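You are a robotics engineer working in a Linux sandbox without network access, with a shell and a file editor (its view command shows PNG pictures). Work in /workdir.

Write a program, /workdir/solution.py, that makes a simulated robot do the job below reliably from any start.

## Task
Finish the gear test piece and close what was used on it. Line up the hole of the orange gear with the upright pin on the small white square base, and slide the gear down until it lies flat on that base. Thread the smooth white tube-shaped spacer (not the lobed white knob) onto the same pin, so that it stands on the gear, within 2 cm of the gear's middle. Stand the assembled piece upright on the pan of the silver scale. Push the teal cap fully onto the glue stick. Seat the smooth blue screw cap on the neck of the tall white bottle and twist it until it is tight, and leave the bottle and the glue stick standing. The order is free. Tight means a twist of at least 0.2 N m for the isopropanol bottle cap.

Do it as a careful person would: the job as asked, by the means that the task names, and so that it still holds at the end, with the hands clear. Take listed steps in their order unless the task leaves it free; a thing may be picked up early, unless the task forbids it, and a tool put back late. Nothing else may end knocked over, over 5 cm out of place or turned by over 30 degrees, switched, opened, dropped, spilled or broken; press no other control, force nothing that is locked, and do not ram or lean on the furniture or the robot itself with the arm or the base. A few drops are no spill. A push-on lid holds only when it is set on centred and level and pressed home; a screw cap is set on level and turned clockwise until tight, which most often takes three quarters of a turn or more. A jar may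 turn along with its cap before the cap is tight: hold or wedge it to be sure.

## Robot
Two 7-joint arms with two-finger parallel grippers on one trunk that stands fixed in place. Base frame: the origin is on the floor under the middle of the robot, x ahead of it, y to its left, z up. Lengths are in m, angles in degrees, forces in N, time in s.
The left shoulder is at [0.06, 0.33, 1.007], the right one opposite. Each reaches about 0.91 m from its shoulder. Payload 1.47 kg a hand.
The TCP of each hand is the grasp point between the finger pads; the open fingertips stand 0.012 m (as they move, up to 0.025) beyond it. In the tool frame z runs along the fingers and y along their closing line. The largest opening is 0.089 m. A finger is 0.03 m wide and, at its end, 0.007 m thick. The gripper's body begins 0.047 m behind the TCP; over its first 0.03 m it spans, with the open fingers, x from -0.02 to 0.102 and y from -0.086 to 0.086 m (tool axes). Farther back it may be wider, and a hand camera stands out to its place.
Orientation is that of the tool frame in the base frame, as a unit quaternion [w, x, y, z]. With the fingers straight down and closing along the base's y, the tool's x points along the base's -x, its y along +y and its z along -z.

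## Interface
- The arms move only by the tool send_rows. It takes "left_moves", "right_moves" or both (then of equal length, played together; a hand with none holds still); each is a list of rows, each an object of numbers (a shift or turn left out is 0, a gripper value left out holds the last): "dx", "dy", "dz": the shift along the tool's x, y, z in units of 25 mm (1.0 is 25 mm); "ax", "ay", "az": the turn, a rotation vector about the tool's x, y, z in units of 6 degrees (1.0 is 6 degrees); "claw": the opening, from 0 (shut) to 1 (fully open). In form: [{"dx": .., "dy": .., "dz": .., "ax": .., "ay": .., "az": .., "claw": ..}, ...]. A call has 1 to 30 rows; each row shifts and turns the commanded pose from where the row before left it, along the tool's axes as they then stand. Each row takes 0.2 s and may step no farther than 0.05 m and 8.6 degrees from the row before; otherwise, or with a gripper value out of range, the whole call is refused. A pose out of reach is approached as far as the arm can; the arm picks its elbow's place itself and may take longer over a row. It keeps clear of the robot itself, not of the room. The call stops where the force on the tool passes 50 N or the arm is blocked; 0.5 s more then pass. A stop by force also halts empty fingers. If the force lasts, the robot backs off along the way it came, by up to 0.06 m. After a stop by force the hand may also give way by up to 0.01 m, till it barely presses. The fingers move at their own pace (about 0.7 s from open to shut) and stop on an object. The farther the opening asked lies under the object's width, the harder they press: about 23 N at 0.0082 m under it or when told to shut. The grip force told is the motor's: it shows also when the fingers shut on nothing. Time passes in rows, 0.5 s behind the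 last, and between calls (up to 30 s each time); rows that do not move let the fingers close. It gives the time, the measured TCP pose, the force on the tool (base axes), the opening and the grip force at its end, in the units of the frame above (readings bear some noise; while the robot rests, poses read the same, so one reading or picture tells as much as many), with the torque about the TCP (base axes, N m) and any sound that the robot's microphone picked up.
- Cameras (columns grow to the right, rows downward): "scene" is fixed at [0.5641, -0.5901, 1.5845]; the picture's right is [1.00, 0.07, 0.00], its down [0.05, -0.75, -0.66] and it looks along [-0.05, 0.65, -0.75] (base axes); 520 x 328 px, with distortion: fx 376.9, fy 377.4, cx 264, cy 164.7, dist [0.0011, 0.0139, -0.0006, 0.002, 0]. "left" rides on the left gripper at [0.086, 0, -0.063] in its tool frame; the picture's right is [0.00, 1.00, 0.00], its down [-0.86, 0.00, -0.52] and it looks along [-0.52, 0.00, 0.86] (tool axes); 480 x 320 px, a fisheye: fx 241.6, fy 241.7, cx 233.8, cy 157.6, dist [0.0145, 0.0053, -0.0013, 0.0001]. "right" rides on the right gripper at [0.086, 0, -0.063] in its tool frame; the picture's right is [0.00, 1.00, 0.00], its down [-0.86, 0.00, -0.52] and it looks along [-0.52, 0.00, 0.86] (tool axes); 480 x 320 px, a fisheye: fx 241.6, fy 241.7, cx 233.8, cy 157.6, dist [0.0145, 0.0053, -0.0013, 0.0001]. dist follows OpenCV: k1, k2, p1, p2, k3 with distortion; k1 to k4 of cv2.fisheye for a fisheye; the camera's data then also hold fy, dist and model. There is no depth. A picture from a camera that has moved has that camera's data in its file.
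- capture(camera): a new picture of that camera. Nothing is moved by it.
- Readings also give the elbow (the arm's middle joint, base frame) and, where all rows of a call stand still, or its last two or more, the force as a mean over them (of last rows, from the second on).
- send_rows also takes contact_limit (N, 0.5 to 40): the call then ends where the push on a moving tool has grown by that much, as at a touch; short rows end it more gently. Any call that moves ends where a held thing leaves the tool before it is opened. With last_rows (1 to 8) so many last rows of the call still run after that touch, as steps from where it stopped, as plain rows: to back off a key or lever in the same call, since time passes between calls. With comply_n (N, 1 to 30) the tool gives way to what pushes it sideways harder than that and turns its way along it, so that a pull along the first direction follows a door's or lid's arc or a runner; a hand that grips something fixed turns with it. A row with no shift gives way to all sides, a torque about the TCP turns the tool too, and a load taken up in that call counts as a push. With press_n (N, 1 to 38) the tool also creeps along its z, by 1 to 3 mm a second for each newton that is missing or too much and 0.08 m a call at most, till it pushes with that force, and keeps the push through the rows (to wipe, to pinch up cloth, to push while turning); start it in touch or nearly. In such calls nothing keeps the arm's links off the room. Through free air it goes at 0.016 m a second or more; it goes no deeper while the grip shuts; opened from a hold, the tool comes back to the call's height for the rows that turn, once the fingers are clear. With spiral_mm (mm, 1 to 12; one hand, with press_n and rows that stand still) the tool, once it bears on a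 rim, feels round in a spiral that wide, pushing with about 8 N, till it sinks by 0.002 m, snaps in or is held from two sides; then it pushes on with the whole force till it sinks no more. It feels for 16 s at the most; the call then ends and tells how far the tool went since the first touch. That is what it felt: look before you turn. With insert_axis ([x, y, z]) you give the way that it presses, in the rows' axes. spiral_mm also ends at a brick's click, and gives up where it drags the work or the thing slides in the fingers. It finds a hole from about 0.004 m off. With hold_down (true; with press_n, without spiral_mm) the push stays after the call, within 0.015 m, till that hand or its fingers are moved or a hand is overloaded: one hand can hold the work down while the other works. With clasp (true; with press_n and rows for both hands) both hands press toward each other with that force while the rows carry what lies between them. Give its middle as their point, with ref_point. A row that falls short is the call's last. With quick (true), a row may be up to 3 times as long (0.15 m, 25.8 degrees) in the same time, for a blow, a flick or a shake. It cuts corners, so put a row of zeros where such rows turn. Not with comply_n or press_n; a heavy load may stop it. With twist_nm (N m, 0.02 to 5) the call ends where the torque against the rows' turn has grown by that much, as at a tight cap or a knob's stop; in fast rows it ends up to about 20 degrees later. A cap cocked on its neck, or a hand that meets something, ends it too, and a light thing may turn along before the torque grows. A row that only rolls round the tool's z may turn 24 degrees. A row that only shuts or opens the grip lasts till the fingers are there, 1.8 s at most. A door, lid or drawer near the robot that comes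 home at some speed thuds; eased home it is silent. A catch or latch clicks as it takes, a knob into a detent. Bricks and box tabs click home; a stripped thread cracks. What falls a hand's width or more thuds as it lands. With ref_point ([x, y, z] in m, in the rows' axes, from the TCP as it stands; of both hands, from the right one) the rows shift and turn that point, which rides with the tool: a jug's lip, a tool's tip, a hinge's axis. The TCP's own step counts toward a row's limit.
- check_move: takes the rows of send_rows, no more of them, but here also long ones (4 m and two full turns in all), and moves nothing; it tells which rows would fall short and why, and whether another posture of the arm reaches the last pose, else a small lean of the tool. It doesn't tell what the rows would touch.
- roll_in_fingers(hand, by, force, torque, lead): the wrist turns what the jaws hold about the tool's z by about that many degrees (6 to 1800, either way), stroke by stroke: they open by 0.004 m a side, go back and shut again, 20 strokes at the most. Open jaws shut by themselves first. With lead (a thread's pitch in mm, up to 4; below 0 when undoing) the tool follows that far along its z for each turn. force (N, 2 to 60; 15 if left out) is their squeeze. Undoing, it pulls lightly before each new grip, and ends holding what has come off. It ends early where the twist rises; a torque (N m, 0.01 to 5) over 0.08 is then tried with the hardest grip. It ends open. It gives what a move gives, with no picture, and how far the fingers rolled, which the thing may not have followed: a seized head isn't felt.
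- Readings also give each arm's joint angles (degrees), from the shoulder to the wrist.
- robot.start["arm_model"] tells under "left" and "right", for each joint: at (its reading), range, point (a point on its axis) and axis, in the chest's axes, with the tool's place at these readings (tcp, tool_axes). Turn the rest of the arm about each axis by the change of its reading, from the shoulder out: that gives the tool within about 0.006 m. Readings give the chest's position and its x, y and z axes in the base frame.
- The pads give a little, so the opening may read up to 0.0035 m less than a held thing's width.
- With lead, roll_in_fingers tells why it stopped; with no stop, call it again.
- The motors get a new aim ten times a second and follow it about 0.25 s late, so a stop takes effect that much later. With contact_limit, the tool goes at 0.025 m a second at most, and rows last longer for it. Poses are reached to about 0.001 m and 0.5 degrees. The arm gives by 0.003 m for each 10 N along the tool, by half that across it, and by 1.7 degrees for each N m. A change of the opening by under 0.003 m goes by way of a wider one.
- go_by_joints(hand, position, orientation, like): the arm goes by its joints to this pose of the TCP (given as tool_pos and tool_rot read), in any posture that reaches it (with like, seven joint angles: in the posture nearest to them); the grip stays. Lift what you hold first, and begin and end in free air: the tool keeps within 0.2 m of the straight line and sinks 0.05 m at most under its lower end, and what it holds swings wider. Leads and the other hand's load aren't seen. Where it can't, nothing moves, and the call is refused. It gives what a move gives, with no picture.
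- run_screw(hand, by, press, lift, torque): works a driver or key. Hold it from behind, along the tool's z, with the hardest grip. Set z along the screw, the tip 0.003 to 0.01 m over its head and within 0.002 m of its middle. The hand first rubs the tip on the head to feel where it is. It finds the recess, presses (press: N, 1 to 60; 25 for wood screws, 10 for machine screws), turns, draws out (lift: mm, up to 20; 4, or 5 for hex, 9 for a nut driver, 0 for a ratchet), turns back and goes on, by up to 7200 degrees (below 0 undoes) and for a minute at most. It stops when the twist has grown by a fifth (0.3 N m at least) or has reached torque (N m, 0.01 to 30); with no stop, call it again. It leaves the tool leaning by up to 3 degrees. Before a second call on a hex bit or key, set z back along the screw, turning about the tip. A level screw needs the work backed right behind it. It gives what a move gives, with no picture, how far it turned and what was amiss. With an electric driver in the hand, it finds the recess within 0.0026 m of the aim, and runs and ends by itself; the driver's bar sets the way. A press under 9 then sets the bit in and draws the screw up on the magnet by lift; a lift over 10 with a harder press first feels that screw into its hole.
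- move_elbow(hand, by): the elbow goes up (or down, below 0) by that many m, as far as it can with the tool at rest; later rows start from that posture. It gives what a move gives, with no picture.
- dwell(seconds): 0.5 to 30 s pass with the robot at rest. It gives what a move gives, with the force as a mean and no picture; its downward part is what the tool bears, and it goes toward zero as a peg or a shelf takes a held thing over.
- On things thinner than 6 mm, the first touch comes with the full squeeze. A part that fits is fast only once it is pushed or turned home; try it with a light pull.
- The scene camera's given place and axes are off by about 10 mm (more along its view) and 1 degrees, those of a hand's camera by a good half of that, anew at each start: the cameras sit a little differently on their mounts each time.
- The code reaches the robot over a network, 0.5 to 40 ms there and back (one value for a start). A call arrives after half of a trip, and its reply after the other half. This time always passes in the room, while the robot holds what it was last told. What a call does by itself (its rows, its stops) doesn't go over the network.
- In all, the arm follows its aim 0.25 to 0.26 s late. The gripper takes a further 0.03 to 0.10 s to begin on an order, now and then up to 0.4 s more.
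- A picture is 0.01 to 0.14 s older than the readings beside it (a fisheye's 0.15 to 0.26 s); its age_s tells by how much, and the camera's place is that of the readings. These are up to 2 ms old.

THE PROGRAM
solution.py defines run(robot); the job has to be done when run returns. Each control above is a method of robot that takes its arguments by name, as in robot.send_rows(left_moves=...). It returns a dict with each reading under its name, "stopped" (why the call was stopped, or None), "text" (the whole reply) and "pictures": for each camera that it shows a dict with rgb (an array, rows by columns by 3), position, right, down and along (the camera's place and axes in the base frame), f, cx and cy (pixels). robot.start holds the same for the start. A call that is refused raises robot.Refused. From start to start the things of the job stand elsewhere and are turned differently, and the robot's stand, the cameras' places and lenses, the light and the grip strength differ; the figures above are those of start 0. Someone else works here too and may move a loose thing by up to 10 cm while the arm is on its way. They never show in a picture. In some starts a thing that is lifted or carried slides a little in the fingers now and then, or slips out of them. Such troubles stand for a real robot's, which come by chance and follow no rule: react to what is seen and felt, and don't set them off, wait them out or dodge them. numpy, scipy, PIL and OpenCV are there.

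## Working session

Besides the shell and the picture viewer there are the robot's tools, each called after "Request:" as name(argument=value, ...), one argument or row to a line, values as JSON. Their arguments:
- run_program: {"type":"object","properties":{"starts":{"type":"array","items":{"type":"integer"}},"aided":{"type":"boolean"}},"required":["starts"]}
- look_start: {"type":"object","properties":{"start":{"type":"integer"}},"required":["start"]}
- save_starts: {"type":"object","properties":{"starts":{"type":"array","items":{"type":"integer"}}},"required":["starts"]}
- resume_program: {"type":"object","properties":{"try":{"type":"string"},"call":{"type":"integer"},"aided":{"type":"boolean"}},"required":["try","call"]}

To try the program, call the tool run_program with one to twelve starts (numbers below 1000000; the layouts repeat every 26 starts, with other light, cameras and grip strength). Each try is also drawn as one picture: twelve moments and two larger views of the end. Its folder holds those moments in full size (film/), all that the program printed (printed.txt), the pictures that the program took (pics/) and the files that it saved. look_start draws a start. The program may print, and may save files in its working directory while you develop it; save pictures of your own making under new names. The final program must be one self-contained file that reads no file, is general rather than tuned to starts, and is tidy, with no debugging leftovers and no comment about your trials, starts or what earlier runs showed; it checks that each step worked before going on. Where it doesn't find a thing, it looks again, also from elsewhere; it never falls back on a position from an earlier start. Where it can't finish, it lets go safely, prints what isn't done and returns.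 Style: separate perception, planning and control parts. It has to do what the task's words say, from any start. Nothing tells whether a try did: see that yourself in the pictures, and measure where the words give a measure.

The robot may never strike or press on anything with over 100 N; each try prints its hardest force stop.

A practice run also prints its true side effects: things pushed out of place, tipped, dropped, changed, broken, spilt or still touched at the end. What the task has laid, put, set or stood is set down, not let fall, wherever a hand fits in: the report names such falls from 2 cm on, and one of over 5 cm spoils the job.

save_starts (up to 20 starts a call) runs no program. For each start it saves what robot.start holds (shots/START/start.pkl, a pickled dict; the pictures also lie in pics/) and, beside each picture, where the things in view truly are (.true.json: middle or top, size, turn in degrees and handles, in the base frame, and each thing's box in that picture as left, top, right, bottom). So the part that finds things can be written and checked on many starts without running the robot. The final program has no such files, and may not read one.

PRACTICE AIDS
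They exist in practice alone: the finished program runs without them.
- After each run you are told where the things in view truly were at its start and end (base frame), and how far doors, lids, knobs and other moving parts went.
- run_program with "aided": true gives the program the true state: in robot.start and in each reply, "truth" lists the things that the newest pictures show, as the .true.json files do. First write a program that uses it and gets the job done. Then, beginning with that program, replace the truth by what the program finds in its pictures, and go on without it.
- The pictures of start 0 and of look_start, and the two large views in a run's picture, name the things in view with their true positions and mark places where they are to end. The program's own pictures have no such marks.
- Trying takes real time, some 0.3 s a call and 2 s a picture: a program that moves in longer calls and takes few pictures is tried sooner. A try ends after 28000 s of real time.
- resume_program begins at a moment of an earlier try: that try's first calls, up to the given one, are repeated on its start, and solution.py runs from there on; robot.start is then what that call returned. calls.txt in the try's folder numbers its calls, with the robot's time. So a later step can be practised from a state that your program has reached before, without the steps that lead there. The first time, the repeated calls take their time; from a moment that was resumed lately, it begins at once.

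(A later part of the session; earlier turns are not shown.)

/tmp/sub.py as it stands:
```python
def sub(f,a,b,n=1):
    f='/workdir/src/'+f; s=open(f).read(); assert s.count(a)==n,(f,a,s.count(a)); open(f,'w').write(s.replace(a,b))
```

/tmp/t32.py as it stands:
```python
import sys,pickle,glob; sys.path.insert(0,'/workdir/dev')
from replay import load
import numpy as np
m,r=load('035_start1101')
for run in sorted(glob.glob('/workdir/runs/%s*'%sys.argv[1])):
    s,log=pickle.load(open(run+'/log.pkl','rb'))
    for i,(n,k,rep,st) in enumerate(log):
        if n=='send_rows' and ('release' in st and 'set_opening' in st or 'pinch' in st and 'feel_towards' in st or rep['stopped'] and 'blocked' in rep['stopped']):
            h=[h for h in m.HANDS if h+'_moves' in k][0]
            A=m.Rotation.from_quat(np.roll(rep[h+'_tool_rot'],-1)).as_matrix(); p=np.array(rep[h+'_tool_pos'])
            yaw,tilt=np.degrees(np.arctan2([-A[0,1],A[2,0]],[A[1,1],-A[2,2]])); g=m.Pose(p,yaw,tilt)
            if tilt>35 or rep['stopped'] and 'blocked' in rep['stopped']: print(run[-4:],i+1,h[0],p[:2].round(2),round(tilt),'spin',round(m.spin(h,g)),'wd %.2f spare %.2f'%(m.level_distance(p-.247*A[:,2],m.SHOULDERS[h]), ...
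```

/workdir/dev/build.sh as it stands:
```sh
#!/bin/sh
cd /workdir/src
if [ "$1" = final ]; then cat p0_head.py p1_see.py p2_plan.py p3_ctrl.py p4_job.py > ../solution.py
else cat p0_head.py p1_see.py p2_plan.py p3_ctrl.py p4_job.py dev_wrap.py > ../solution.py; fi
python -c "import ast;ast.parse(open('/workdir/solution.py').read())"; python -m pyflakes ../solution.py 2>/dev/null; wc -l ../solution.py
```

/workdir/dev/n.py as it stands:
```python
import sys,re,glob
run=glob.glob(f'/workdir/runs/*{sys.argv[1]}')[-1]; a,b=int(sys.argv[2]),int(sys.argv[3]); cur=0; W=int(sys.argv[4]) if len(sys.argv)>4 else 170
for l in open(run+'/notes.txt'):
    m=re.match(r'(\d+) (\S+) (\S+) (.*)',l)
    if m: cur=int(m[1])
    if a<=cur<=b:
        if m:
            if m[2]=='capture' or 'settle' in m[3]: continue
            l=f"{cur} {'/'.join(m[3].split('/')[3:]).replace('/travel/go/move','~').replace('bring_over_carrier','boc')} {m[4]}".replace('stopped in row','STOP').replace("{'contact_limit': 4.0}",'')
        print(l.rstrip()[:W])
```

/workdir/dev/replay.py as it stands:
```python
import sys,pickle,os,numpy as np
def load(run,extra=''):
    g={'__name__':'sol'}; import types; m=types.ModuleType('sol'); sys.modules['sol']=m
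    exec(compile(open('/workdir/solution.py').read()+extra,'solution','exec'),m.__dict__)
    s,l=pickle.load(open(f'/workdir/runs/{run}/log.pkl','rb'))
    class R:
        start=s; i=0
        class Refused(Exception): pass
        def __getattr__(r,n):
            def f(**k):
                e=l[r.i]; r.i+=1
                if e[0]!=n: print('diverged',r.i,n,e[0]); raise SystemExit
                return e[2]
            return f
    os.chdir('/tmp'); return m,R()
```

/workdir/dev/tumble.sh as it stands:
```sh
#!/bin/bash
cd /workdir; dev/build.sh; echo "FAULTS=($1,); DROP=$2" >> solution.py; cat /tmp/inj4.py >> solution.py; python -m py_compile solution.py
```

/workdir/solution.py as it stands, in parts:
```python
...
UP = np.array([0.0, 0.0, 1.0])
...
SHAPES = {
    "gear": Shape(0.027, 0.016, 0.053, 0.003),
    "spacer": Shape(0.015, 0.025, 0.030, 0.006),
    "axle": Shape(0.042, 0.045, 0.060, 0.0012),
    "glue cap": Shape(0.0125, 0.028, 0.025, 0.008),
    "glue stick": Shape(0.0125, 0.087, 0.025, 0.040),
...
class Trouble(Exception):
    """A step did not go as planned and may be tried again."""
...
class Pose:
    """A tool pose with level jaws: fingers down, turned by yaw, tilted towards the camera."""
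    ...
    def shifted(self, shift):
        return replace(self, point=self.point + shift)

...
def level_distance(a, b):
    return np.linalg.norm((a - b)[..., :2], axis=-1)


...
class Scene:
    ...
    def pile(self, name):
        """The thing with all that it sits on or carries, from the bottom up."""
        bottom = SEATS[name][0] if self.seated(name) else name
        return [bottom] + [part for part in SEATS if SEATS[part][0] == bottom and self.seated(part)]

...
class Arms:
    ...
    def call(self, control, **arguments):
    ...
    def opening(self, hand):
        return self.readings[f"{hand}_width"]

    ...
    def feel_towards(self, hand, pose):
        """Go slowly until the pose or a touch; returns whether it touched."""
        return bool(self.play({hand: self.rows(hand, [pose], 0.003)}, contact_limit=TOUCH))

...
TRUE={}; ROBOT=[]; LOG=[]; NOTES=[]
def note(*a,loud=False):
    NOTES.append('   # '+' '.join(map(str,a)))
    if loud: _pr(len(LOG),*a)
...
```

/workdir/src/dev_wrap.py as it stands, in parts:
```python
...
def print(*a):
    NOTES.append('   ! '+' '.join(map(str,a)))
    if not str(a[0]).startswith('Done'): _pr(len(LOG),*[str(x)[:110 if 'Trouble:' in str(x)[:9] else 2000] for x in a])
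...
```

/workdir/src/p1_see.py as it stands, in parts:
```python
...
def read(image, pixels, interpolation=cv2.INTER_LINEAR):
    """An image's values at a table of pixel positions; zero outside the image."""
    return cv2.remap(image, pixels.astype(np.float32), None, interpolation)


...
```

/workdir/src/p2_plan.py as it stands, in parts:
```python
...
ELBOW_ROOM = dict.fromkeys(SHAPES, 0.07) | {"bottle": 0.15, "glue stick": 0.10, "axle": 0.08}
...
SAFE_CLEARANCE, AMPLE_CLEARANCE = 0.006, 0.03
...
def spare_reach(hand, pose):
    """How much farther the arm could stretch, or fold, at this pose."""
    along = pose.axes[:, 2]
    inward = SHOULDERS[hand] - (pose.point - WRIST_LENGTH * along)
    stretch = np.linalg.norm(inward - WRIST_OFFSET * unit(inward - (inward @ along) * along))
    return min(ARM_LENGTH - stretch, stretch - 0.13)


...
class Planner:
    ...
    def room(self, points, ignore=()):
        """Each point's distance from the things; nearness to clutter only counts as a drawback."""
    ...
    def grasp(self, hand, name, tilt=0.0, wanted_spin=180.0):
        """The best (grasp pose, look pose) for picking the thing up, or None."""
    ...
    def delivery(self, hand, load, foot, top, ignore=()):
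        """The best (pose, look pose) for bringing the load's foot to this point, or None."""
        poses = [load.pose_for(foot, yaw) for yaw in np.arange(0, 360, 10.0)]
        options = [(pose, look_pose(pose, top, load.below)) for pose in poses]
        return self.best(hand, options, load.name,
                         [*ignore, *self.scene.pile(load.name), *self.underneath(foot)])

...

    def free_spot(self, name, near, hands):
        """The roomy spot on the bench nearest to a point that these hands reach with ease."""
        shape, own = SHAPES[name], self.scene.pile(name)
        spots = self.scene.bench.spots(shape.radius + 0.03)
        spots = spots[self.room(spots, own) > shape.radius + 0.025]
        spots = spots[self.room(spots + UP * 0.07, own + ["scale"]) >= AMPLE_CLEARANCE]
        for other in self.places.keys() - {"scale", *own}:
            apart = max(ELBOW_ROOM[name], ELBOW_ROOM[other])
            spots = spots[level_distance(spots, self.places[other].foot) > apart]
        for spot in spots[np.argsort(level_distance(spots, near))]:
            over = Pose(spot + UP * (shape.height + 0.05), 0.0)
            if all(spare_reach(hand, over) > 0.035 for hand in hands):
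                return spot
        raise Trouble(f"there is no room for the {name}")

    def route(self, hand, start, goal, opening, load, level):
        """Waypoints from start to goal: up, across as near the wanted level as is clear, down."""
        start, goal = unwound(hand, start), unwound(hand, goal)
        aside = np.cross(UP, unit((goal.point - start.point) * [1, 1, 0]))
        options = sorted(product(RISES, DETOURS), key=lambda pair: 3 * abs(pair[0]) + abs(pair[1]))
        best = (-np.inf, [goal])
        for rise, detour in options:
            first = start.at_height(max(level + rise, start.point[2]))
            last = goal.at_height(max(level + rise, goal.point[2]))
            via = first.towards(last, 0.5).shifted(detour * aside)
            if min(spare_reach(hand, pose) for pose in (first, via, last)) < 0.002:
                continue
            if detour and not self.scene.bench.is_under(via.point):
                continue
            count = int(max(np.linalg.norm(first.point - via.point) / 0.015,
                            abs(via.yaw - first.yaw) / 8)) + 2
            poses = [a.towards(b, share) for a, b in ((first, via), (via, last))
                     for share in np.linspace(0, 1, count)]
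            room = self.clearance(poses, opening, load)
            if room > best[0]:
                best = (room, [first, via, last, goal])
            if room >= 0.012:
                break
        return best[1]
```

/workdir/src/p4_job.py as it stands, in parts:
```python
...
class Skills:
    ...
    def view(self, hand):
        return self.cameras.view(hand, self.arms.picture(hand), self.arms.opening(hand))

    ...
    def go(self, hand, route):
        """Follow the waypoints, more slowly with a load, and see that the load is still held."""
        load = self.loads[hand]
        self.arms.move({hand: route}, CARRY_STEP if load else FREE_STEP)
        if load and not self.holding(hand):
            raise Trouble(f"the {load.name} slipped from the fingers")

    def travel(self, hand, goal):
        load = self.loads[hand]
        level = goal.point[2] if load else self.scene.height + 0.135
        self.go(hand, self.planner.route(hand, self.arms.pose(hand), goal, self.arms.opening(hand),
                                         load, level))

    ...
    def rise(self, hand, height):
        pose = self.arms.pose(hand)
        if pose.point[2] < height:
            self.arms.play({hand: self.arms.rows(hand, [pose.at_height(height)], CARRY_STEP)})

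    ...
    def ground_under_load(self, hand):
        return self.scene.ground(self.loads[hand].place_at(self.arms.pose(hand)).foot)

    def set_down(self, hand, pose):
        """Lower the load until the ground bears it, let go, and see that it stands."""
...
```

Request:
run_program(
  starts=[1116,1118,1119,1120,1121,1122],
  aided=true,
)

```text
start 1116: the program ran to its end; ended at 460 s after 288 calls; force stops 0; side effects: none; picture: runs/038_start1116/film.png
truly, at the start (base frame, m): printed gear middle [0.415, 0.16, 0.768], turned -82.0 degrees; test axle foot top [0.576, 0.025, 0.767], turned 32.0 degrees; printed spacer middle [0.478, 0.14, 0.772], turned -41.0 degrees; printed test axle middle [0.576, 0.025, 0.782], turned 32.0 degrees; kitchen scale pan top [0.758, -0.15, 0.778], turned -90.0 degrees; glue stick middle [0.527, 0.128, 0.803], turned -164.0 degrees; isopropanol bottle middle [0.48, -0.064, 0.851], turned -7.0 degrees; glue stick cap middle [0.45, 0.23, 0.774], turned -90.0 degrees; sponge middle [0.65, 0.14, 0.776]; usb stick middle [0.625, 0.29, 0.764], turned -70.0 degrees; isopropanol bottle cap middle [0.5, -0.25, 0.768], turned -90.0 degrees; peeled brim middle [0.735, 0.185, 0.76], turned -162.0 degrees
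truly, at the end (base frame, m): printed gear middle [0.415, 0.16, 0.768], turned -82.0 degrees; test axle foot top [0.576, 0.025, 0.767], turned 32.0 degrees; printed spacer middle [0.478, 0.14, 0.772], turned -41.0 degrees; printed test axle middle [0.576, 0.025, 0.782], turned 32.0 degrees; kitchen scale pan top [0.758, -0.15, 0.778], turned -90.0 degrees; glue stick middle [0.528, 0.128, 0.803], turned -164.0 degrees; isopropanol bottle middle [0.481, -0.066, 0.851], turned -32.0 degrees
truly, parts that move: kitchen scale tare button slides from 0 (shut) to 2 (open) mm: -0 at the start, -0 to -0 on the way, -0 at the end
48 DROP glue cap [-5.  1.] 90
48 Trouble: -
57 askew glue cap (array([449., 209., 771.]), 17, 90.0) ([0.451, 0.209, 0.773], 90, 109.0)
71 measure glue cap 1 q 0.34 [451.9 217.  760.7] [ 0.94 -2.66]
71 Trouble: the glue cap had to be stood up
80 askew glue cap (array([452., 219., 772.]), 239, 90.0) ([0.453, 0.218, 0.773], 90, -30.0)
90 Trouble: the move was stopped: stopped in row 15 (left hand): the held thing left the tool; the commanded pose
100 askew glue cap (array([455., 261., 771.]), 60, 90.0) ([0.456, 0.261, 0.773], 90, -28.0)
112 Trouble: the glue cap had to be stood up
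173 DROP bottle cap [-1. -0.] 90
173 Trouble: -
182 askew bottle cap (array([ 493., -184.,  777.]), 285, 90.0) ([0.494, -0.184, 0.777], 90, 15.0)
196 Trouble: the bottle cap had to be stood up

start 1118: the program ran to its end; ended at 478 s after 307 calls; force stops 0; side effects: none; picture: runs/038_start1118/film.png
truly, at the start (base frame, m): printed gear middle [0.572, 0.132, 0.768], turned 91.0 degrees; test axle foot top [0.624, -0.076, 0.767], turned -74.0 degrees; printed spacer middle [0.447, 0.176, 0.772], turned 162.0 degrees; printed test axle middle [0.624, -0.076, 0.782], turned -74.0 degrees; kitchen scale pan top [0.808, -0.1, 0.778], turned -90.0 degrees; glue stick middle [0.413, 0.102, 0.803], turned 135.0 degrees; isopropanol bottle middle [0.587, -0.285, 0.851], turned 164.0 degrees; glue stick cap middle [0.5, 0.28, 0.774], turned -90.0 degrees; isopropanol bottle cap middle [0.55, -0.2, 0.768], turned -90.0 degrees
truly, at the end (base frame, m): printed gear middle [0.572, 0.132, 0.768], turned 91.0 degrees; test axle foot top [0.624, -0.076, 0.767], turned -74.0 degrees; printed spacer middle [0.447, 0.176, 0.772], turned 162.0 degrees; printed test axle middle [0.624, -0.076, 0.782], turned -74.0 degrees; kitchen scale pan top [0.808, -0.1, 0.778], turned -90.0 degrees; glue stick middle [0.414, 0.101, 0.803], turned 135.0 degrees; isopropanol bottle middle [0.468, -0.122, 0.851], turned 178.0 degrees
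truly, parts that move: kitchen scale tare button slides from 0 (shut) to 2 (open) mm: -0 at the start, -0 to -0 on the way, -0 at the end
47 DROP glue cap [-1. 12.] 90
47 Trouble: -
56 askew glue cap (array([464., 290., 771.]), 289, 90.0) ([0.466, 0.29, 0.773], 90, 20.0)
69 Trouble: the glue cap had to be stood up
122 DROP bottle cap [-1. -1.] 90
122 Trouble: -
131 askew bottle cap None ([0.563, -0.231, 0.777], 90, 61.0)
167 askew bottle cap (array([ 562., -231.,  775.]), 151, 90.0) ([0.563, -0.231, 0.777], 90, 61.0)
189 Trouble: room had to be made at the bottle cap
198 askew bottle cap (array([ 562., -231.,  776.]), 151, 90.0) ([0.563, -0.231, 0.777], 90, 61.0)
215 Trouble: the bottle cap had to be stood up

start 1119: the program ran to its end; ended at 387 s after 248 calls; force stops 0; side effects: none; picture: runs/038_start1119/film.png
truly, at the start (base frame, m): printed gear middle [0.515, 0.195, 0.768], turned -104.0 degrees; test axle foot top [0.578, -0.022, 0.767], turned 98.0 degrees; printed spacer middle [0.372, -0.197, 0.772], turned 132.0 degrees; printed test axle middle [0.578, -0.022, 0.782], turned 98.0 degrees; kitchen scale pan top [0.758, -0.1, 0.778], turned -90.0 degrees; glue stick middle [0.414, 0.387, 0.803], turned -96.0 degrees; isopropanol bottle middle [0.454, 0.068, 0.851], turned 177.0 degrees; glue stick cap middle [0.45, 0.28, 0.774], turned -90.0 degrees; isopropanol bottle cap middle [0.5, -0.2, 0.768], turned -90.0 degrees; kitchen scale tare button middle [0.654, -0.155, 0.779], slid to -0.0 (shut 0.0, open 0.002); usb stick middle [0.625, 0.34, 0.764], turned -70.0 degrees
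truly, at the end (base frame, m): printed gear middle [0.515, 0.195, 0.768], turned -104.0 degrees; test axle foot top [0.578, -0.022, 0.767], turned 98.0 degrees; printed spacer middle [0.372, -0.197, 0.772], turned 132.0 degrees; printed test axle middle [0.578, -0.022, 0.782], turned 98.0 degrees; kitchen scale pan top [0.758, -0.1, 0.778], turned -90.0 degrees; glue stick middle [0.414, 0.386, 0.803], turned -96.0 degrees; isopropanol bottle middle [0.456, 0.07, 0.851], turned 156.0 degrees; glue stick cap middle [0.414, 0.386, 0.842], turned -40.0 degrees
truly, parts that move: kitchen scale tare button slides from 0 (shut) to 2 (open) mm: -0 at the start, -0 to -0 on the way, -0 at the end
48 DROP glue cap [-12.  16.] 90
48 Trouble: -
57 askew glue cap (array([437., 358., 772.]), 313, 90.0) ([0.439, 0.358, 0.773], 90, 42.0)
66 Trouble: there is no room to put the glue cap down
126 DROP bottle cap [-4. -0.] 90
126 Trouble: -
135 askew bottle cap (array([471., -47., 776.]), 267, 90.0) ([0.472, -0.048, 0.777], 90, -1.0)
153 Trouble: the bottle cap had to be stood up

start 1120: the program ran to its end; ended at 364 s after 233 calls; force stops 0; side effects: none; picture: runs/038_start1120/film.png
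truly, at the start (base frame, m): printed gear middle [0.42, 0.335, 0.768], turned 47.0 degrees; test axle foot top [0.517, 0.055, 0.767], turned -71.0 degrees; printed spacer middle [0.475, 0.171, 0.772], turned 0.0 degrees; printed test axle middle [0.517, 0.055, 0.782], turned -71.0 degrees; kitchen scale pan top [0.758, -0.15, 0.778], turned -90.0 degrees; glue stick middle [0.557, 0.437, 0.803], turned -30.0 degrees; isopropanol bottle middle [0.516, -0.122, 0.851], turned -15.0 degrees; glue stick cap middle [0.45, 0.23, 0.774], turned -90.0 degrees; isopropanol bottle cap middle [0.5, -0.25, 0.768], turned -90.0 degrees
truly, at the end (base frame, m): printed gear middle [0.42, 0.335, 0.768], turned 47.0 degrees; test axle foot top [0.517, 0.055, 0.767], turned -71.0 degrees; printed spacer middle [0.475, 0.171, 0.772], turned 0.0 degrees; printed test axle middle [0.517, 0.055, 0.782], turned -71.0 degrees; kitchen scale pan top [0.758, -0.15, 0.778], turned -90.0 degrees; glue stick middle [0.558, 0.437, 0.803], turned -29.0 degrees; isopropanol bottle middle [0.521, -0.121, 0.851], turned -23.0 degrees; glue stick cap middle [0.558, 0.437, 0.842], turned 167.0 degrees
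truly, parts that move: kitchen scale tare button slides from 0 (shut) to 2 (open) mm: -0 at the start, -0 to -0 on the way, -0 at the end
52 DROP glue cap [-3.  6.] 90
52 Trouble: -
61 askew glue cap (array([505., 408., 772.]), 280, 90.0) ([0.505, 0.41, 0.773], 90, 11.0)
73 Trouble: the glue cap is not where it should be
121 DROP bottle cap [ 5. -2.] 90
121 Trouble: -
130 askew bottle cap (array([ 509., -199.,  776.]), 254, 90.0) ([0.509, -0.198, 0.777], 90, -16.0)
146 Trouble: the bottle cap had to be stood up

start 1121: the program ran to its end; ended at 456 s after 288 calls; force stops 0; side effects: none; picture: runs/038_start1121/film.png
truly, at the start (base frame, m): printed gear middle [0.423, 0.166, 0.768], turned 164.0 degrees; test axle foot top [0.529, 0.194, 0.767], turned -167.0 degrees; printed spacer middle [0.487, 0.024, 0.772], turned -154.0 degrees; printed test axle middle [0.529, 0.194, 0.782], turned -167.0 degrees; kitchen scale pan top [0.808, -0.1, 0.778], turned -90.0 degrees; glue stick middle [0.615, 0.402, 0.803], turned 127.0 degrees; isopropanol bottle middle [0.606, 0.068, 0.851], turned -7.0 degrees; glue stick cap middle [0.5, 0.28, 0.774], turned -90.0 degrees; isopropanol bottle cap middle [0.55, -0.2, 0.768], turned -90.0 degrees; kitchen scale tare button middle [0.704, -0.155, 0.779], slid to -0.0 (shut 0.0, open 0.002); printed knob middle [0.71, -0.23, 0.772], turned 12.0 degrees
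truly, at the end (base frame, m): printed gear middle [0.423, 0.166, 0.768], turned 164.0 degrees; test axle foot top [0.529, 0.194, 0.767], turned -167.0 degrees; printed spacer middle [0.487, 0.024, 0.772], turned -154.0 degrees; printed test axle middle [0.529, 0.194, 0.782], turned -167.0 degrees; kitchen scale pan top [0.808, -0.1, 0.778], turned -90.0 degrees; glue stick middle [0.616, 0.401, 0.803], turned 127.0 degrees; isopropanol bottle middle [0.61, 0.066, 0.851], turned -28.0 degrees; glue stick cap middle [0.616, 0.401, 0.842], turned 28.0 degrees
truly, parts that move: kitchen scale tare button slides from 0 (shut) to 2 (open) mm: -0 at the start, -0 to -0 on the way, -0 at the end
52 DROP glue cap [ 6. -2.] 90
52 Trouble: -
61 askew glue cap (array([563., 323., 772.]), 132, 90.0) ([0.563, 0.324, 0.773], 90, -138.0)
77 Trouble: the glue cap is not where it should be
141 DROP bottle cap [-22.  -0.] 180
141 Trouble: -
170 measure bottle cap 1 q 0.26 [ 550.8 -147.6  760.1] [-0.04  0.99]
170 Trouble: the bottle cap is not where it should be
179 askew bottle cap (array([ 550., -150.,  777.]), 69, 90.0) ([0.55, -0.149, 0.777], 90, -20.0)
194 Trouble: the bottle cap had to be stood up

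start 1122: the program ran to its end; ended at 427 s after 277 calls; force stops 0; side effects: none; picture: runs/038_start1122/film.png
truly, at the start (base frame, m): printed gear middle [0.586, 0.338, 0.768], turned 48.0 degrees; test axle foot top [0.608, 0.24, 0.767], turned 79.0 degrees; printed spacer middle [0.453, -0.016, 0.772], turned -115.0 degrees; printed test axle middle [0.608, 0.24, 0.782], turned 79.0 degrees; kitchen scale pan top [0.808, -0.15, 0.778], turned -90.0 degrees; glue stick middle [0.421, 0.057, 0.803], turned 123.0 degrees; isopropanol bottle middle [0.584, -0.008, 0.851], turned 64.0 degrees; glue stick cap middle [0.5, 0.23, 0.774], turned -90.0 degrees; isopropanol bottle cap middle [0.55, -0.25, 0.768], turned -90.0 degrees
truly, at the end (base frame, m): printed gear middle [0.586, 0.338, 0.768], turned 48.0 degrees; test axle foot top [0.608, 0.24, 0.767], turned 79.0 degrees; printed spacer middle [0.453, -0.016, 0.772], turned -115.0 degrees; printed test axle middle [0.608, 0.24, 0.782], turned 79.0 degrees; kitchen scale pan top [0.808, -0.15, 0.778], turned -90.0 degrees; glue stick middle [0.422, 0.057, 0.803], turned 123.0 degrees; isopropanol bottle middle [0.583, -0.007, 0.851], turned 46.0 degrees
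truly, parts that move: kitchen scale tare button slides from 0 (shut) to 2 (open) mm: -0 at the start, -0 to -0 on the way, -0 at the end
53 DROP glue cap [-16. -18.] 90
53 Trouble: -
62 askew glue cap (array([453., 141., 772.]), 70, 90.0) ([0.453, 0.14, 0.773], 90, -18.0)
78 Trouble: the glue cap is not where it should be
138 DROP bottle cap [ 14. -19.] 180
138 Trouble: -
164 measure bottle cap 1 q 0.25 [ 537.  -160.2  760.9] [-2.82  0.33]
164 Trouble: the bottle cap is not where it should be
173 askew bottle cap (array([ 536., -162.,  777.]), 70, 90.0) ([0.537, -0.162, 0.777], 90, 161.0)
188 Trouble: the bottle cap had to be stood up
```

```bash
cd /workdir; cat > dev/fin.py <<'E'
import sys,glob,pickle,numpy as np
# last true heights of the parts in logged aided runs
for run in sorted(glob.glob('/workdir/runs/%s*'%sys.argv[1])):
    s,log=pickle.load(open(run+'/log.pkl','rb')); T={}
    for e in log:
        t=e[2].get('truth') or []
        for x in (t if isinstance(t,list) else t['things']): T[x['name']]=x
    print(run[-4:],[(T[n]['centre'][2],T[n]['tilt']) for n in('printed spacer','glue stick cap','isopropanol bottle cap')],open(run+'/notes.txt').read().count('! Done'),'done')
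E
python dev/fin.py 038; python dev/n.py 038_start1116 58 90 150 | cut -c1-150; python dev/n.py 038_start1119 58 75 150; OMP_NUM_THREADS=1 python /tmp/t32.py 038 | awk '{print}' | cut -c1-120 | head -40
```

```text
1116 [(0.772, 0), (0.842, 0), (0.939, 0)] 3 done
1118 [(0.772, 0), (0.842, 0), (0.939, 0)] 3 done
1119 [(0.772, 0), (0.842, 0), (0.939, 0)] 3 done
1120 [(0.772, 0), (0.842, 0), (0.939, 0)] 3 done
1121 [(0.772, 0), (0.842, 0), (0.939, 0)] 3 done
1122 [(0.772, 0), (0.842, 0), (0.939, 0)] 3 done
58 search_nearby/search_askew/stand_up/pinch/set_opening  | l t96.6 [0.4792, 0.2524, 0.941] F[0.0, -0.1, 0.5] Tz0.03 w0.043 j7 70.4
59 search_nearby/search_askew/stand_up/pinch~  | l t99.5 [0.4562, 0.2103, 0.8383] F[-0.4, -0.9, 0.4] Tz-0.02 w0.043 j7 29.8
60 search_nearby/search_askew/stand_up/pinch/feel_towards  | l t103.6 [0.4541, 0.2097, 0.788] F[-0.1, 0.5, 0.0] Tz0.01 w0.043 j7 32.7
63 search_nearby/search_askew/stand_up/pinch/set_opening  | l t106.6 [0.4552, 0.2102, 0.7883] F[0.3, -0.2, -0.3] Tz0.03 w0.025 j7 32.2
64 search_nearby/search_askew/stand_up/put_aside~  | l t112.6 [0.4473, 0.2143, 0.831] F[-0.5, 1.0, 0.4] Tz-0.01 w0.025 j7 -82.4
65 search_nearby/search_askew/stand_up/put_aside/set_down/go/move  | l t113.9 [0.4471, 0.2162, 0.8025] F[-0.6, -0.2, 0.7] Tz0.03 w0.025 j7 -77.8
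66 search_nearby/search_askew/stand_up/put_aside/set_down/feel_towards  | l t116.0 [0.4493, 0.2145, 0.7877] F[0.3, 1.1, 1.0] Tz-0.01 w0.025 j7 -73.9  
67 search_nearby/search_askew/stand_up/put_aside/set_down/release/set_opening  | l t116.9 [0.4493, 0.2145, 0.7877] F[0.3, 0.0, -0.7] Tz0.01 w0.0429 j7
68 search_nearby/search_askew/stand_up/put_aside/set_down/release/rise  | l t118.2 [0.4491, 0.2157, 0.8248] F[-0.4, -0.3, 0.6] Tz0.01 w0.0429 j7 -82.4
69 search_nearby/search_askew/stand_up/put_aside/set_down/confirm  | l t119.3 [0.47, 0.2491, 0.8474] F[-0.3, 0.7, -0.3] Tz-0.02 w0.0429 j7 -90.5
   # measure glue cap 1 q 0.34 [451.9 217.  760.7] [ 0.94 -2.66]
   ! Trouble: the glue cap had to be stood up
72 search_nearby~  | l t124.5 [0.5007, 0.2054, 0.9424] F[-0.4, -0.3, -0.7] Tz0.03 w0.0429 j7 -0.4
75 search_nearby~  | l t129.0 [0.446, 0.169, 0.941] F[-0.4, -0.1, 0.9] Tz0.02 w0.0429 j7 -76.8
   # measure glue cap 2 q 0.38 [454.1 216.3 760.7] [-0.32  0.62]
   # measure glue cap 2 q 0.12 [496.8 207.6 828.7] [-0.2  -0.62]
   # measure glue cap 2 q 0.23 [446.3 174.9 828.7] [-3.18  1.67]
78 search_nearby~  | l t135.7 [0.4735, 0.2642, 0.9404] F[0.3, 0.2, -0.9] Tz0.02 w0.0429 j7 67.6
   # measure glue cap 3 q 0.33 [453.4 218.  760.7] [-1.03  2.25]
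   # measure glue cap 3 q 0.09 [496.8 207.6 828.7] [-0.2  -0.62]
   # measure glue cap 3 q 0.08 [468.2 261.8 828.7] [-1.22  1.05]
   # measure glue cap 3 q 0.15 [446.9 174.4 828.7] [-2.6   1.18]
   # patchy glue cap 0.164
   # patchy glue cap 0.048
   # askew glue cap (array([452., 219., 772.]), 239, 90.0) ([0.453, 0.218, 0.773], 90, -30.0)
81 search_nearby/search_askew/stand_up/pinch/set_opening  | l t137.7 [0.4735, 0.2641, 0.9405] F[0.5, -1.5, 0.2] Tz0.0 w0.0429 j7 67.6
82 search_nearby/search_askew/stand_up/pinch~  | l t144.2 [0.4516, 0.2149, 0.8423] F[-0.1, -0.3, 0.3] Tz-0.01 w0.0429 j7 -55.0
83 search_nearby/search_askew/stand_up/pinch/feel_towards  | l t148.3 [0.4501, 0.2117, 0.7905] F[-0.4, 0.1, 0.0] Tz0.0 w0.0429 j7 -42.5
89 search_nearby/search_askew/stand_up/pinch/set_opening  | l t153.8 [0.4507, 0.2136, 0.7898] F[0.6, -0.2, 0.3] Tz0.03 w0.025 j7 -42.1
90 search_nearby/search_askew/stand_up/put_aside~  | l t157.2 [0.4506, 0.244, 0.8278] F[-0.2, 1.1, -0.3] Tz0.02 w0.0 j7 -125.8  STOP 15 (left hand): t
   ! Trouble: the move was stopped: stopped in row 15 (left hand): the held thing left the tool; the commanded pose is now the measured one
58 search_nearby/search_askew/stand_up/pinch/set_opening  | l t96.9 [0.4598, 0.3904, 0.9401] F[0.9, 0.0, -0.5] Tz0.02 w0.043 j7 97.0
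59 search_nearby/search_askew/stand_up/pinch~  | l t101.8 [0.4409, 0.3534, 0.8395] F[0.1, 0.1, -0.3] Tz0.01 w0.043 j7 -0.1
60 search_nearby/search_askew/stand_up/pinch/feel_towards  | l t105.8 [0.4428, 0.3544, 0.7933] F[0.2, 0.9, -0.6] Tz0.04 w0.0428 j7 2.0
66 search_nearby/search_askew/stand_up/pinch/set_opening  | l t111.9 [0.4417, 0.3544, 0.793] F[0.1, 0.0, -0.6] Tz-0.01 w0.0247 j7 1.8
   ! Trouble: there is no room to put the glue cap down
67 _boc2/boc/fetch/unload/put_aside~  | l t118.8 [0.4929, 0.3234, 0.8338] F[0.0, -0.2, 0.5] Tz0.0 w0.0247 j7 -104.5
68 _boc2/boc/fetch/unload/put_aside~  | l t119.9 [0.4925, 0.323, 0.8022] F[0.3, -0.5, 0.3] Tz-0.01 w0.0247 j7 -106.1
69 _boc2/boc/fetch/unload/put_aside/set_down/go/move  | l t121.0 [0.4949, 0.3216, 0.7988] F[0.3, -0.5, -0.3] Tz0.0 w0.0247 j7 -105.5
70 _boc2/boc/fetch/unload/put_aside/set_down/feel_towards  | l t122.7 [0.4964, 0.32, 0.7883] F[0.4, 0.3, 0.9] Tz-0.02 w0.0247 j7 -106.1  STOP 6 (left 
71 _boc2/boc/fetch/unload/put_aside/set_down/release/set_opening  | l t123.7 [0.4963, 0.3199, 0.7883] F[1.1, -0.3, -0.2] Tz0.01 w0.0427 j7 -106.1
72 _boc2/boc/fetch/unload/put_aside/set_down/release/rise  | l t124.8 [0.496, 0.3215, 0.8221] F[-0.5, -0.6, 0.9] Tz0.02 w0.0427 j7 -104.9
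73 _boc2/boc/fetch/unload/put_aside/set_down/confirm  | l t126.0 [0.5243, 0.3477, 0.8491] F[0.0, 0.6, 0.7] Tz0.0 w0.0427 j7 -108.8
   # measure glue cap 1 q 0.83 [485.4 312.9 759.6] [3.39 4.37]
1116 44 l [0.47 0.21] 58 spin 36 wd 0.61 spare 0.09 [  -7   50   14   82   14  101 -156] [0.31 0.35 1.15] 
1116 108 l [0.45 0.25] 45 spin 102 wd 0.40 spare 0.20 [ -44   18   37  139   51   46 -140] [0.18 0.4  1.27] 
1116 169 r [ 0.5  -0.21] 58 spin 270 wd 0.50 spare 0.21 [   4   33  -12  114   59   79 -151] [ 0.26 -0.33  1.23] 
1116 192 r [ 0.47 -0.23] 45 spin 247 wd 0.39 spare 0.18 [   8   14  -12  140   72   50 -144] [ 0.18 -0.32  1.28] 
1118 43 l [0.48 0.26] 58 spin 299 wd 0.55 spare 0.15 [ 27  40   2 101 -35  90 156] [0.26 0.22 1.2 ] 
1118 65 l [0.51 0.06] 45 spin 291 wd 0.61 spare 0.11 [ 65  47 -25  90 -20  74 133] [0.18 0.11 1.17] 
1118 118 r [ 0.54 -0.22] 58 spin 138 wd 0.37 spare 0.18 [  14   21   14  137 -108   52  152] [ 0.21 -0.28  1.26] 
1118 211 r [ 0.56 -0.01] 58 spin 137 wd 0.47 spare 0.24 [106  75 -60 121  45  -2  45] [ 0.02 -0.04  1.06] 
1119 44 l [0.47 0.33] 58 spin 311 wd 0.57 spare 0.13 [ 52  52 -44  98  -2  88 138] [0.25 0.15 1.16] 
1119 71 l [0.5  0.32] 45 spin 41 wd 0.58 spare 0.13 [ 116  -94  -91   93  -51  105 -106] [0.23 0.57 0.99] 
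1119 122 r [ 0.47 -0.07] 58 spin 237 wd 0.42 spare 0.22 [ -55   60   68  138   21   13 -112] [ 0.25 -0.51  1.14] 
1119 149 r [ 0.48 -0.09] 45 spin 230 wd 0.39 spare 0.20 [-121  -23  138  135   94   52 -139] [ 0.17 -0.22  1.26] 
1120 48 l [0.51 0.39] 58 spin 274 wd 0.51 spare 0.20 [ 26  34 -13 113 -46  73 146] [0.25 0.25 1.22] 
1120 69 l [0.42 0.27] 45 spin 99 wd 0.38 spare 0.17 [  -2   11  -10  143   59   56 -150] [0.17 0.34 1.28] 
1120 117 r [ 0.5  -0.22] 58 spin 239 wd 0.39 spare 0.19 [  -9   20    2  137   84   57 -152] [ 0.21 -0.35  1.26] 
1120 142 r [ 0.41 -0.23] 45 spin 104 wd 0.37 spare 0.16 [ 25  10  12 144 -63  54 149] [ 0.15 -0.28  1.29] 
1121 48 l [0.54 0.34] 58 spin 131 wd 0.38 spare 0.19 [   5   23  -25  136  101   60 -151] [0.22 0.34 1.26] 
1121 73 l [0.45 0.25] 45 spin 112 wd 0.37 spare 0.16 [  32   14  -39  143   75   57 -148] [0.18 0.3  1.28] 
1121 137 r [ 0.56 -0.15] 58 spin 137 wd 0.40 spare 0.22 [  40   24   -7  130 -103   45  150] [ 0.19 -0.23  1.25] 
1121 166 r [ 0.54 -0.17] 58 spin 232 wd 0.41 spare 0.22 [-69  69  66 138  -8   4 -87] [ 0.2  -0.57  1.1 ] 
1121 190 r [ 0.53 -0.15] 58 spin 129 wd 0.40 spare 0.21 [ 32  24   5 131 -96  54 150] [ 0.2  -0.23  1.25] 
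1122 49 l [0.47 0.17] 58 spin 90 wd 0.49 spare 0.23 [  -6   30    3  118   53   73 -149] [0.25 0.35 1.23] 
1122 74 l [0.47 0.17] 45 spin 122 wd 0.38 spare 0.18 [  -6   14   14  140   77   41 -141] [0.18 0.33 1.28] 
1122 134 r [ 0.57 -0.22] 58 spin 269 wd 0.56 spare 0.15 [ -15   42    9  100   51   73 -141] [ 0.29 -0.38  1.19] 
1122 160 r [ 0.53 -0.18] 58 spin 233 wd 0.40 spare 0.21 [-75  76  64 137 -41   9 -62] [ 0.18 -0.6   1.06] 
1122 184 r [ 0.53 -0.18] 58 spin 232 wd 0.40 spare 0.21 [-74  74  64 138 -40   7 -62] [ 0.19 -0.6   1.07] 
```

```bash
cd /workdir; cat > /tmp/e6.py <<'E'
import sys; sys.path.insert(0,'/tmp')
from sub import sub
s=open('/workdir/src/p2_plan.py').read()
a=s.index('    def free_spot('); b=s.index('    def route(')
s=s[:a]+'''    def free_spots(self, name, hands):
        """The roomy spots on the bench that these hands reach with ease."""
        shape, own = SHAPES[name], self.scene.pile(name)
        spots = self.scene.bench.spots(shape.radius + 0.03)
        spots = spots[self.room(spots, own) > shape.radius + 0.025]
        spots = spots[self.room(spots + UP * 0.07, own + ["scale"]) >= AMPLE_CLEARANCE]
        for other in self.places.keys() - {"scale", *own}:
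            apart = max(ELBOW_ROOM[name], ELBOW_ROOM[other])
            spots = spots[level_distance(spots, self.places[other].foot) > apart]
        overs = [Pose(spot + UP * (shape.height + 0.05), 0.0) for spot in spots]
        return spots[[all(spare_reach(hand, over) > 0.035 for hand in hands) for over in overs]]

    def resting_pose(self, hand, load, near, hands):
        """The pose that puts the load on the free spot nearest to a point."""
        spots = self.free_spots(load.name, hands)
        while len(spots):
            spot = spots[np.argmin(level_distance(spots, near))]
            if plan := self.delivery(hand, load, spot, spot[2]):
                return plan[0]
            spots = spots[level_distance(spots, spot) > 0.025]
        raise Trouble(f"there is no room to put the {load.name} down")

'''+s[b:]
open('/workdir/src/p2_plan.py','w').write(s)
sub('p4_job.py','''        load = self.loads[hand]
        spot = self.planner.free_spot(load.name, self.ground_under_load(hand), hands)
        plan = self.planner.delivery(hand, load, spot, spot[2])
        if not plan:
            raise Trouble(f"there is no room to put the {load.name} down")
        self.travel(hand, plan[0].shifted(UP * above))
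        self.set_down(hand, plan[0])
''','''        near = self.ground_under_load(hand)
        pose = self.planner.resting_pose(hand, self.loads[hand], near, hands)
        self.travel(hand, pose.shifted(UP * above))
        self.set_down(hand, pose)
''')
E
python /tmp/e6.py; dev/tumble.sh "'glue cap'" .006; cat >> solution.py <<'E'
_pi=Skills.pinch
def _pi2(self,hand,name,grasp):
    _pi(self,hand,name,grasp)
    if _sys._getframe(1).f_code.co_name!='stand_up': return
    out=[]
    for k in range(4):
        v=self.view(hand); t=TRUE[name]; out.append((((np.array(t['centre'])-v.tool_point)@v.tool_axes*1e3).round().tolist(),t['tilt'],self.arms.opening(hand)))
        if k==0: self.rise(hand,grasp.point[2]+.02)
        else: self.arms.call('dwell',seconds=4)
    note('HOLD',grasp.tilt,self.arms.readings[hand+'_finger_force'],out,loud=True)
    self.arms.feel_towards(hand,grasp)
Skills.pinch=_pi2
E
```

```text
2006 ../solution.py
```

Request:
run_program(
  starts=[1116,1112,1123],
  aided=true,
)

```text
start 1116: the program ran to its end; ended at 223 s after 139 calls; force stops 0; side effects: none; picture: runs/039_start1116/film.png
truly, at the start (base frame, m): printed gear middle [0.415, 0.16, 0.768], turned -82.0 degrees; test axle foot top [0.576, 0.025, 0.767], turned 32.0 degrees; printed spacer middle [0.478, 0.14, 0.772], turned -41.0 degrees; printed test axle middle [0.576, 0.025, 0.782], turned 32.0 degrees; kitchen scale pan top [0.758, -0.15, 0.778], turned -90.0 degrees; glue stick middle [0.527, 0.128, 0.803], turned -164.0 degrees; isopropanol bottle middle [0.48, -0.064, 0.851], turned -7.0 degrees; glue stick cap middle [0.45, 0.23, 0.774], turned -90.0 degrees; sponge middle [0.65, 0.14, 0.776]; usb stick middle [0.625, 0.29, 0.764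], turned -70.0 degrees; isopropanol bottle cap middle [0.5, -0.25, 0.768], turned -90.0 degrees; peeled brim middle [0.735, 0.185, 0.76], turned -162.0 degrees
truly, at the end (base frame, m): printed gear middle [0.415, 0.16, 0.768], turned -82.0 degrees; test axle foot top [0.576, 0.025, 0.767], turned 32.0 degrees; printed spacer middle [0.478, 0.14, 0.772], turned -41.0 degrees; printed test axle middle [0.576, 0.025, 0.782], turned 32.0 degrees; kitchen scale pan top [0.758, -0.15, 0.778], turned -90.0 degrees; glue stick middle [0.528, 0.128, 0.803], turned -165.0 degrees; isopropanol bottle middle [0.48, -0.064, 0.851], turned -7.0 degrees
truly, parts that move: kitchen scale tare button slides from 0 (shut) to 2 (open) mm: -0 at the start, -0 to -0 on the way, -0 at the end
52 DROP glue cap [-3. -3.] 90
52 Trouble: -
61 askew glue cap (array([451., 205., 771.]), 22, 90.0) ([0.453, 0.205, 0.773], 90, 113.0)
82 HOLD 45.0 27.7 [([-8.0, -1.0, 15.0], 90, 0.0248), ([-8.0, -0.0, 15.0], 91, 0.0248), ([-8.0, -0.0, 15.0], 91, 0.0248), ([-8.0, -0.0, 15.0], 91, 0.0248)]
92 Trouble: the glue cap is not where it should be
114 in hand glue cap later [ 0.24  0.17 13.57] true [ 0.53 -0.59 13.81]

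start 1112: the program ran to its end; ended at 215 s after 127 calls; force stops 0; side effects: none; picture: runs/039_start1112/film.png
truly, at the start (base frame, m): printed gear middle [0.325, 0.109, 0.768], turned -71.0 degrees; test axle foot top [0.483, 0.3, 0.767], turned -4.0 degrees; printed spacer middle [0.462, 0.167, 0.772], turned 102.0 degrees; printed test axle middle [0.483, 0.3, 0.782], turned -4.0 degrees; kitchen scale pan top [0.708, -0.1, 0.778], turned -90.0 degrees; glue stick middle [0.478, 0.474, 0.803], turned -96.0 degrees; isopropanol bottle middle [0.523, -0.168, 0.851], turned 81.0 degrees; kitchen scale tare button middle [0.604, -0.155, 0.779], slid to -0.0 (shut 0.0, open 0.002); isopropanol bottle cap middle [0.45, -0.2, 0.768], turned -90.0 degrees; glue stick cap middle [0.4, 0.28, 0.774], turned -90.0 degrees; printed knob middle [0.61, -0.23, 0.772], turned 12.0 degrees; kitchen scale middle [0.69, -0.1, 0.769], turned -90.0 degrees; sponge middle [0.6, 0.19, 0.776]; slipped failed print middle [0.71, 0.112, 0.774], turned -90.0 degrees
truly, at the end (base frame, m): printed gear middle [0.325, 0.109, 0.768], turned -71.0 degrees; test axle foot top [0.483, 0.3, 0.767], turned -4.0 degrees; printed spacer middle [0.462, 0.167, 0.772], turned 102.0 degrees; printed test axle middle [0.483, 0.3, 0.782], turned -4.0 degrees; kitchen scale pan top [0.708, -0.1, 0.778], turned -90.0 degrees; glue stick middle [0.479, 0.474, 0.803], turned -96.0 degrees; isopropanol bottle middle [0.523, -0.168, 0.851], turned 81.0 degrees; glue stick cap middle [0.479, 0.474, 0.842], turned -26.0 degrees; sanding block middle [0.585, 0.52, 0.775], turned -95.0 degrees
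truly, parts that move: kitchen scale tare button slides from 0 (shut) to 2 (open) mm: -0 at the start, -0 to -0 on the way, -0 at the end
52 measure glue cap 1 q 0.27 [401.9 288.5 759.8] [ 2.06 -0.28]
52 Trouble: the glue cap is not where it should be
63 askew glue cap (array([402., 290., 771.]), 249, 90.0) ([0.404, 0.29, 0.773], 90, 160.0)
80 HOLD -32.0 27.4 [([3.0, -1.0, 19.0], 89, 0.0245), ([3.0, -2.0, 19.0], 89, 0.0245), ([3.0, -2.0, 19.0], 89, 0.0245), ([3.0, -2.0, 19.0], 89, 0.0245)]
90 Trouble: the glue cap had to be stood up

start 1123: the program ran to its end; ended at 206 s after 128 calls; force stops 0; side effects: none; picture: runs/039_start1123/film.png
truly, at the start (base frame, m): printed gear middle [0.357, -0.059, 0.768], turned 46.0 degrees; test axle foot top [0.363, 0.187, 0.767], turned 150.0 degrees; printed spacer middle [0.336, 0.017, 0.772], turned 40.0 degrees; printed test axle middle [0.363, 0.187, 0.782], turned 150.0 degrees; kitchen scale pan top [0.708, -0.1, 0.778], turned -90.0 degrees; glue stick middle [0.443, 0.156, 0.803], turned -55.0 degrees; isopropanol bottle middle [0.384, -0.254, 0.851], turned -177.0 degrees; isopropanol bottle cap middle [0.45, -0.2, 0.768], turned -90.0 degrees; glue stick cap middle [0.4, 0.28, 0.774], turned -90.0 degrees; kitchen scale tare button middle [0.604, -0.155, 0.779], slid to -0.0 (shut 0.0, open 0.002); printed knob middle [0.61, -0.23, 0.772], turned 12.0 degrees
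truly, at the end (base frame, m): printed gear middle [0.357, -0.059, 0.768], turned 46.0 degrees; test axle foot top [0.363, 0.187, 0.767], turned 150.0 degrees; printed spacer middle [0.336, 0.017, 0.772], turned 40.0 degrees; printed test axle middle [0.363, 0.187, 0.782], turned 150.0 degrees; kitchen scale pan top [0.708, -0.1, 0.778], turned -90.0 degrees; glue stick middle [0.444, 0.156, 0.803], turned -55.0 degrees; isopropanol bottle middle [0.384, -0.254, 0.851], turned -177.0 degrees; sanding block middle [0.585, 0.52, 0.775], turned -95.0 degrees
truly, parts that move: kitchen scale tare button slides from 0 (shut) to 2 (open) mm: -0 at the start, -0 to -0 on the way, -0 at the end
48 DROP glue cap [-10.  -9.] 90
48 Trouble: -
57 askew glue cap (array([417., 243., 771.]), 42, 90.0) ([0.416, 0.243, 0.773], 90, 133.0)
76 HOLD -32.0 28.0 [([5.0, -0.0, 19.0], 90, 0.025), ([4.0, -0.0, 19.0], 90, 0.025), ([4.0, -0.0, 18.0], 90, 0.025), ([4.0, -0.0, 18.0], 90, 0.0247)]
85 Trouble: the glue cap had to be stood up
```

```bash
cd /workdir; dev/tumble.sh "'spacer','glue cap','bottle cap'" .02
```

```text
2006 ../solution.py
```

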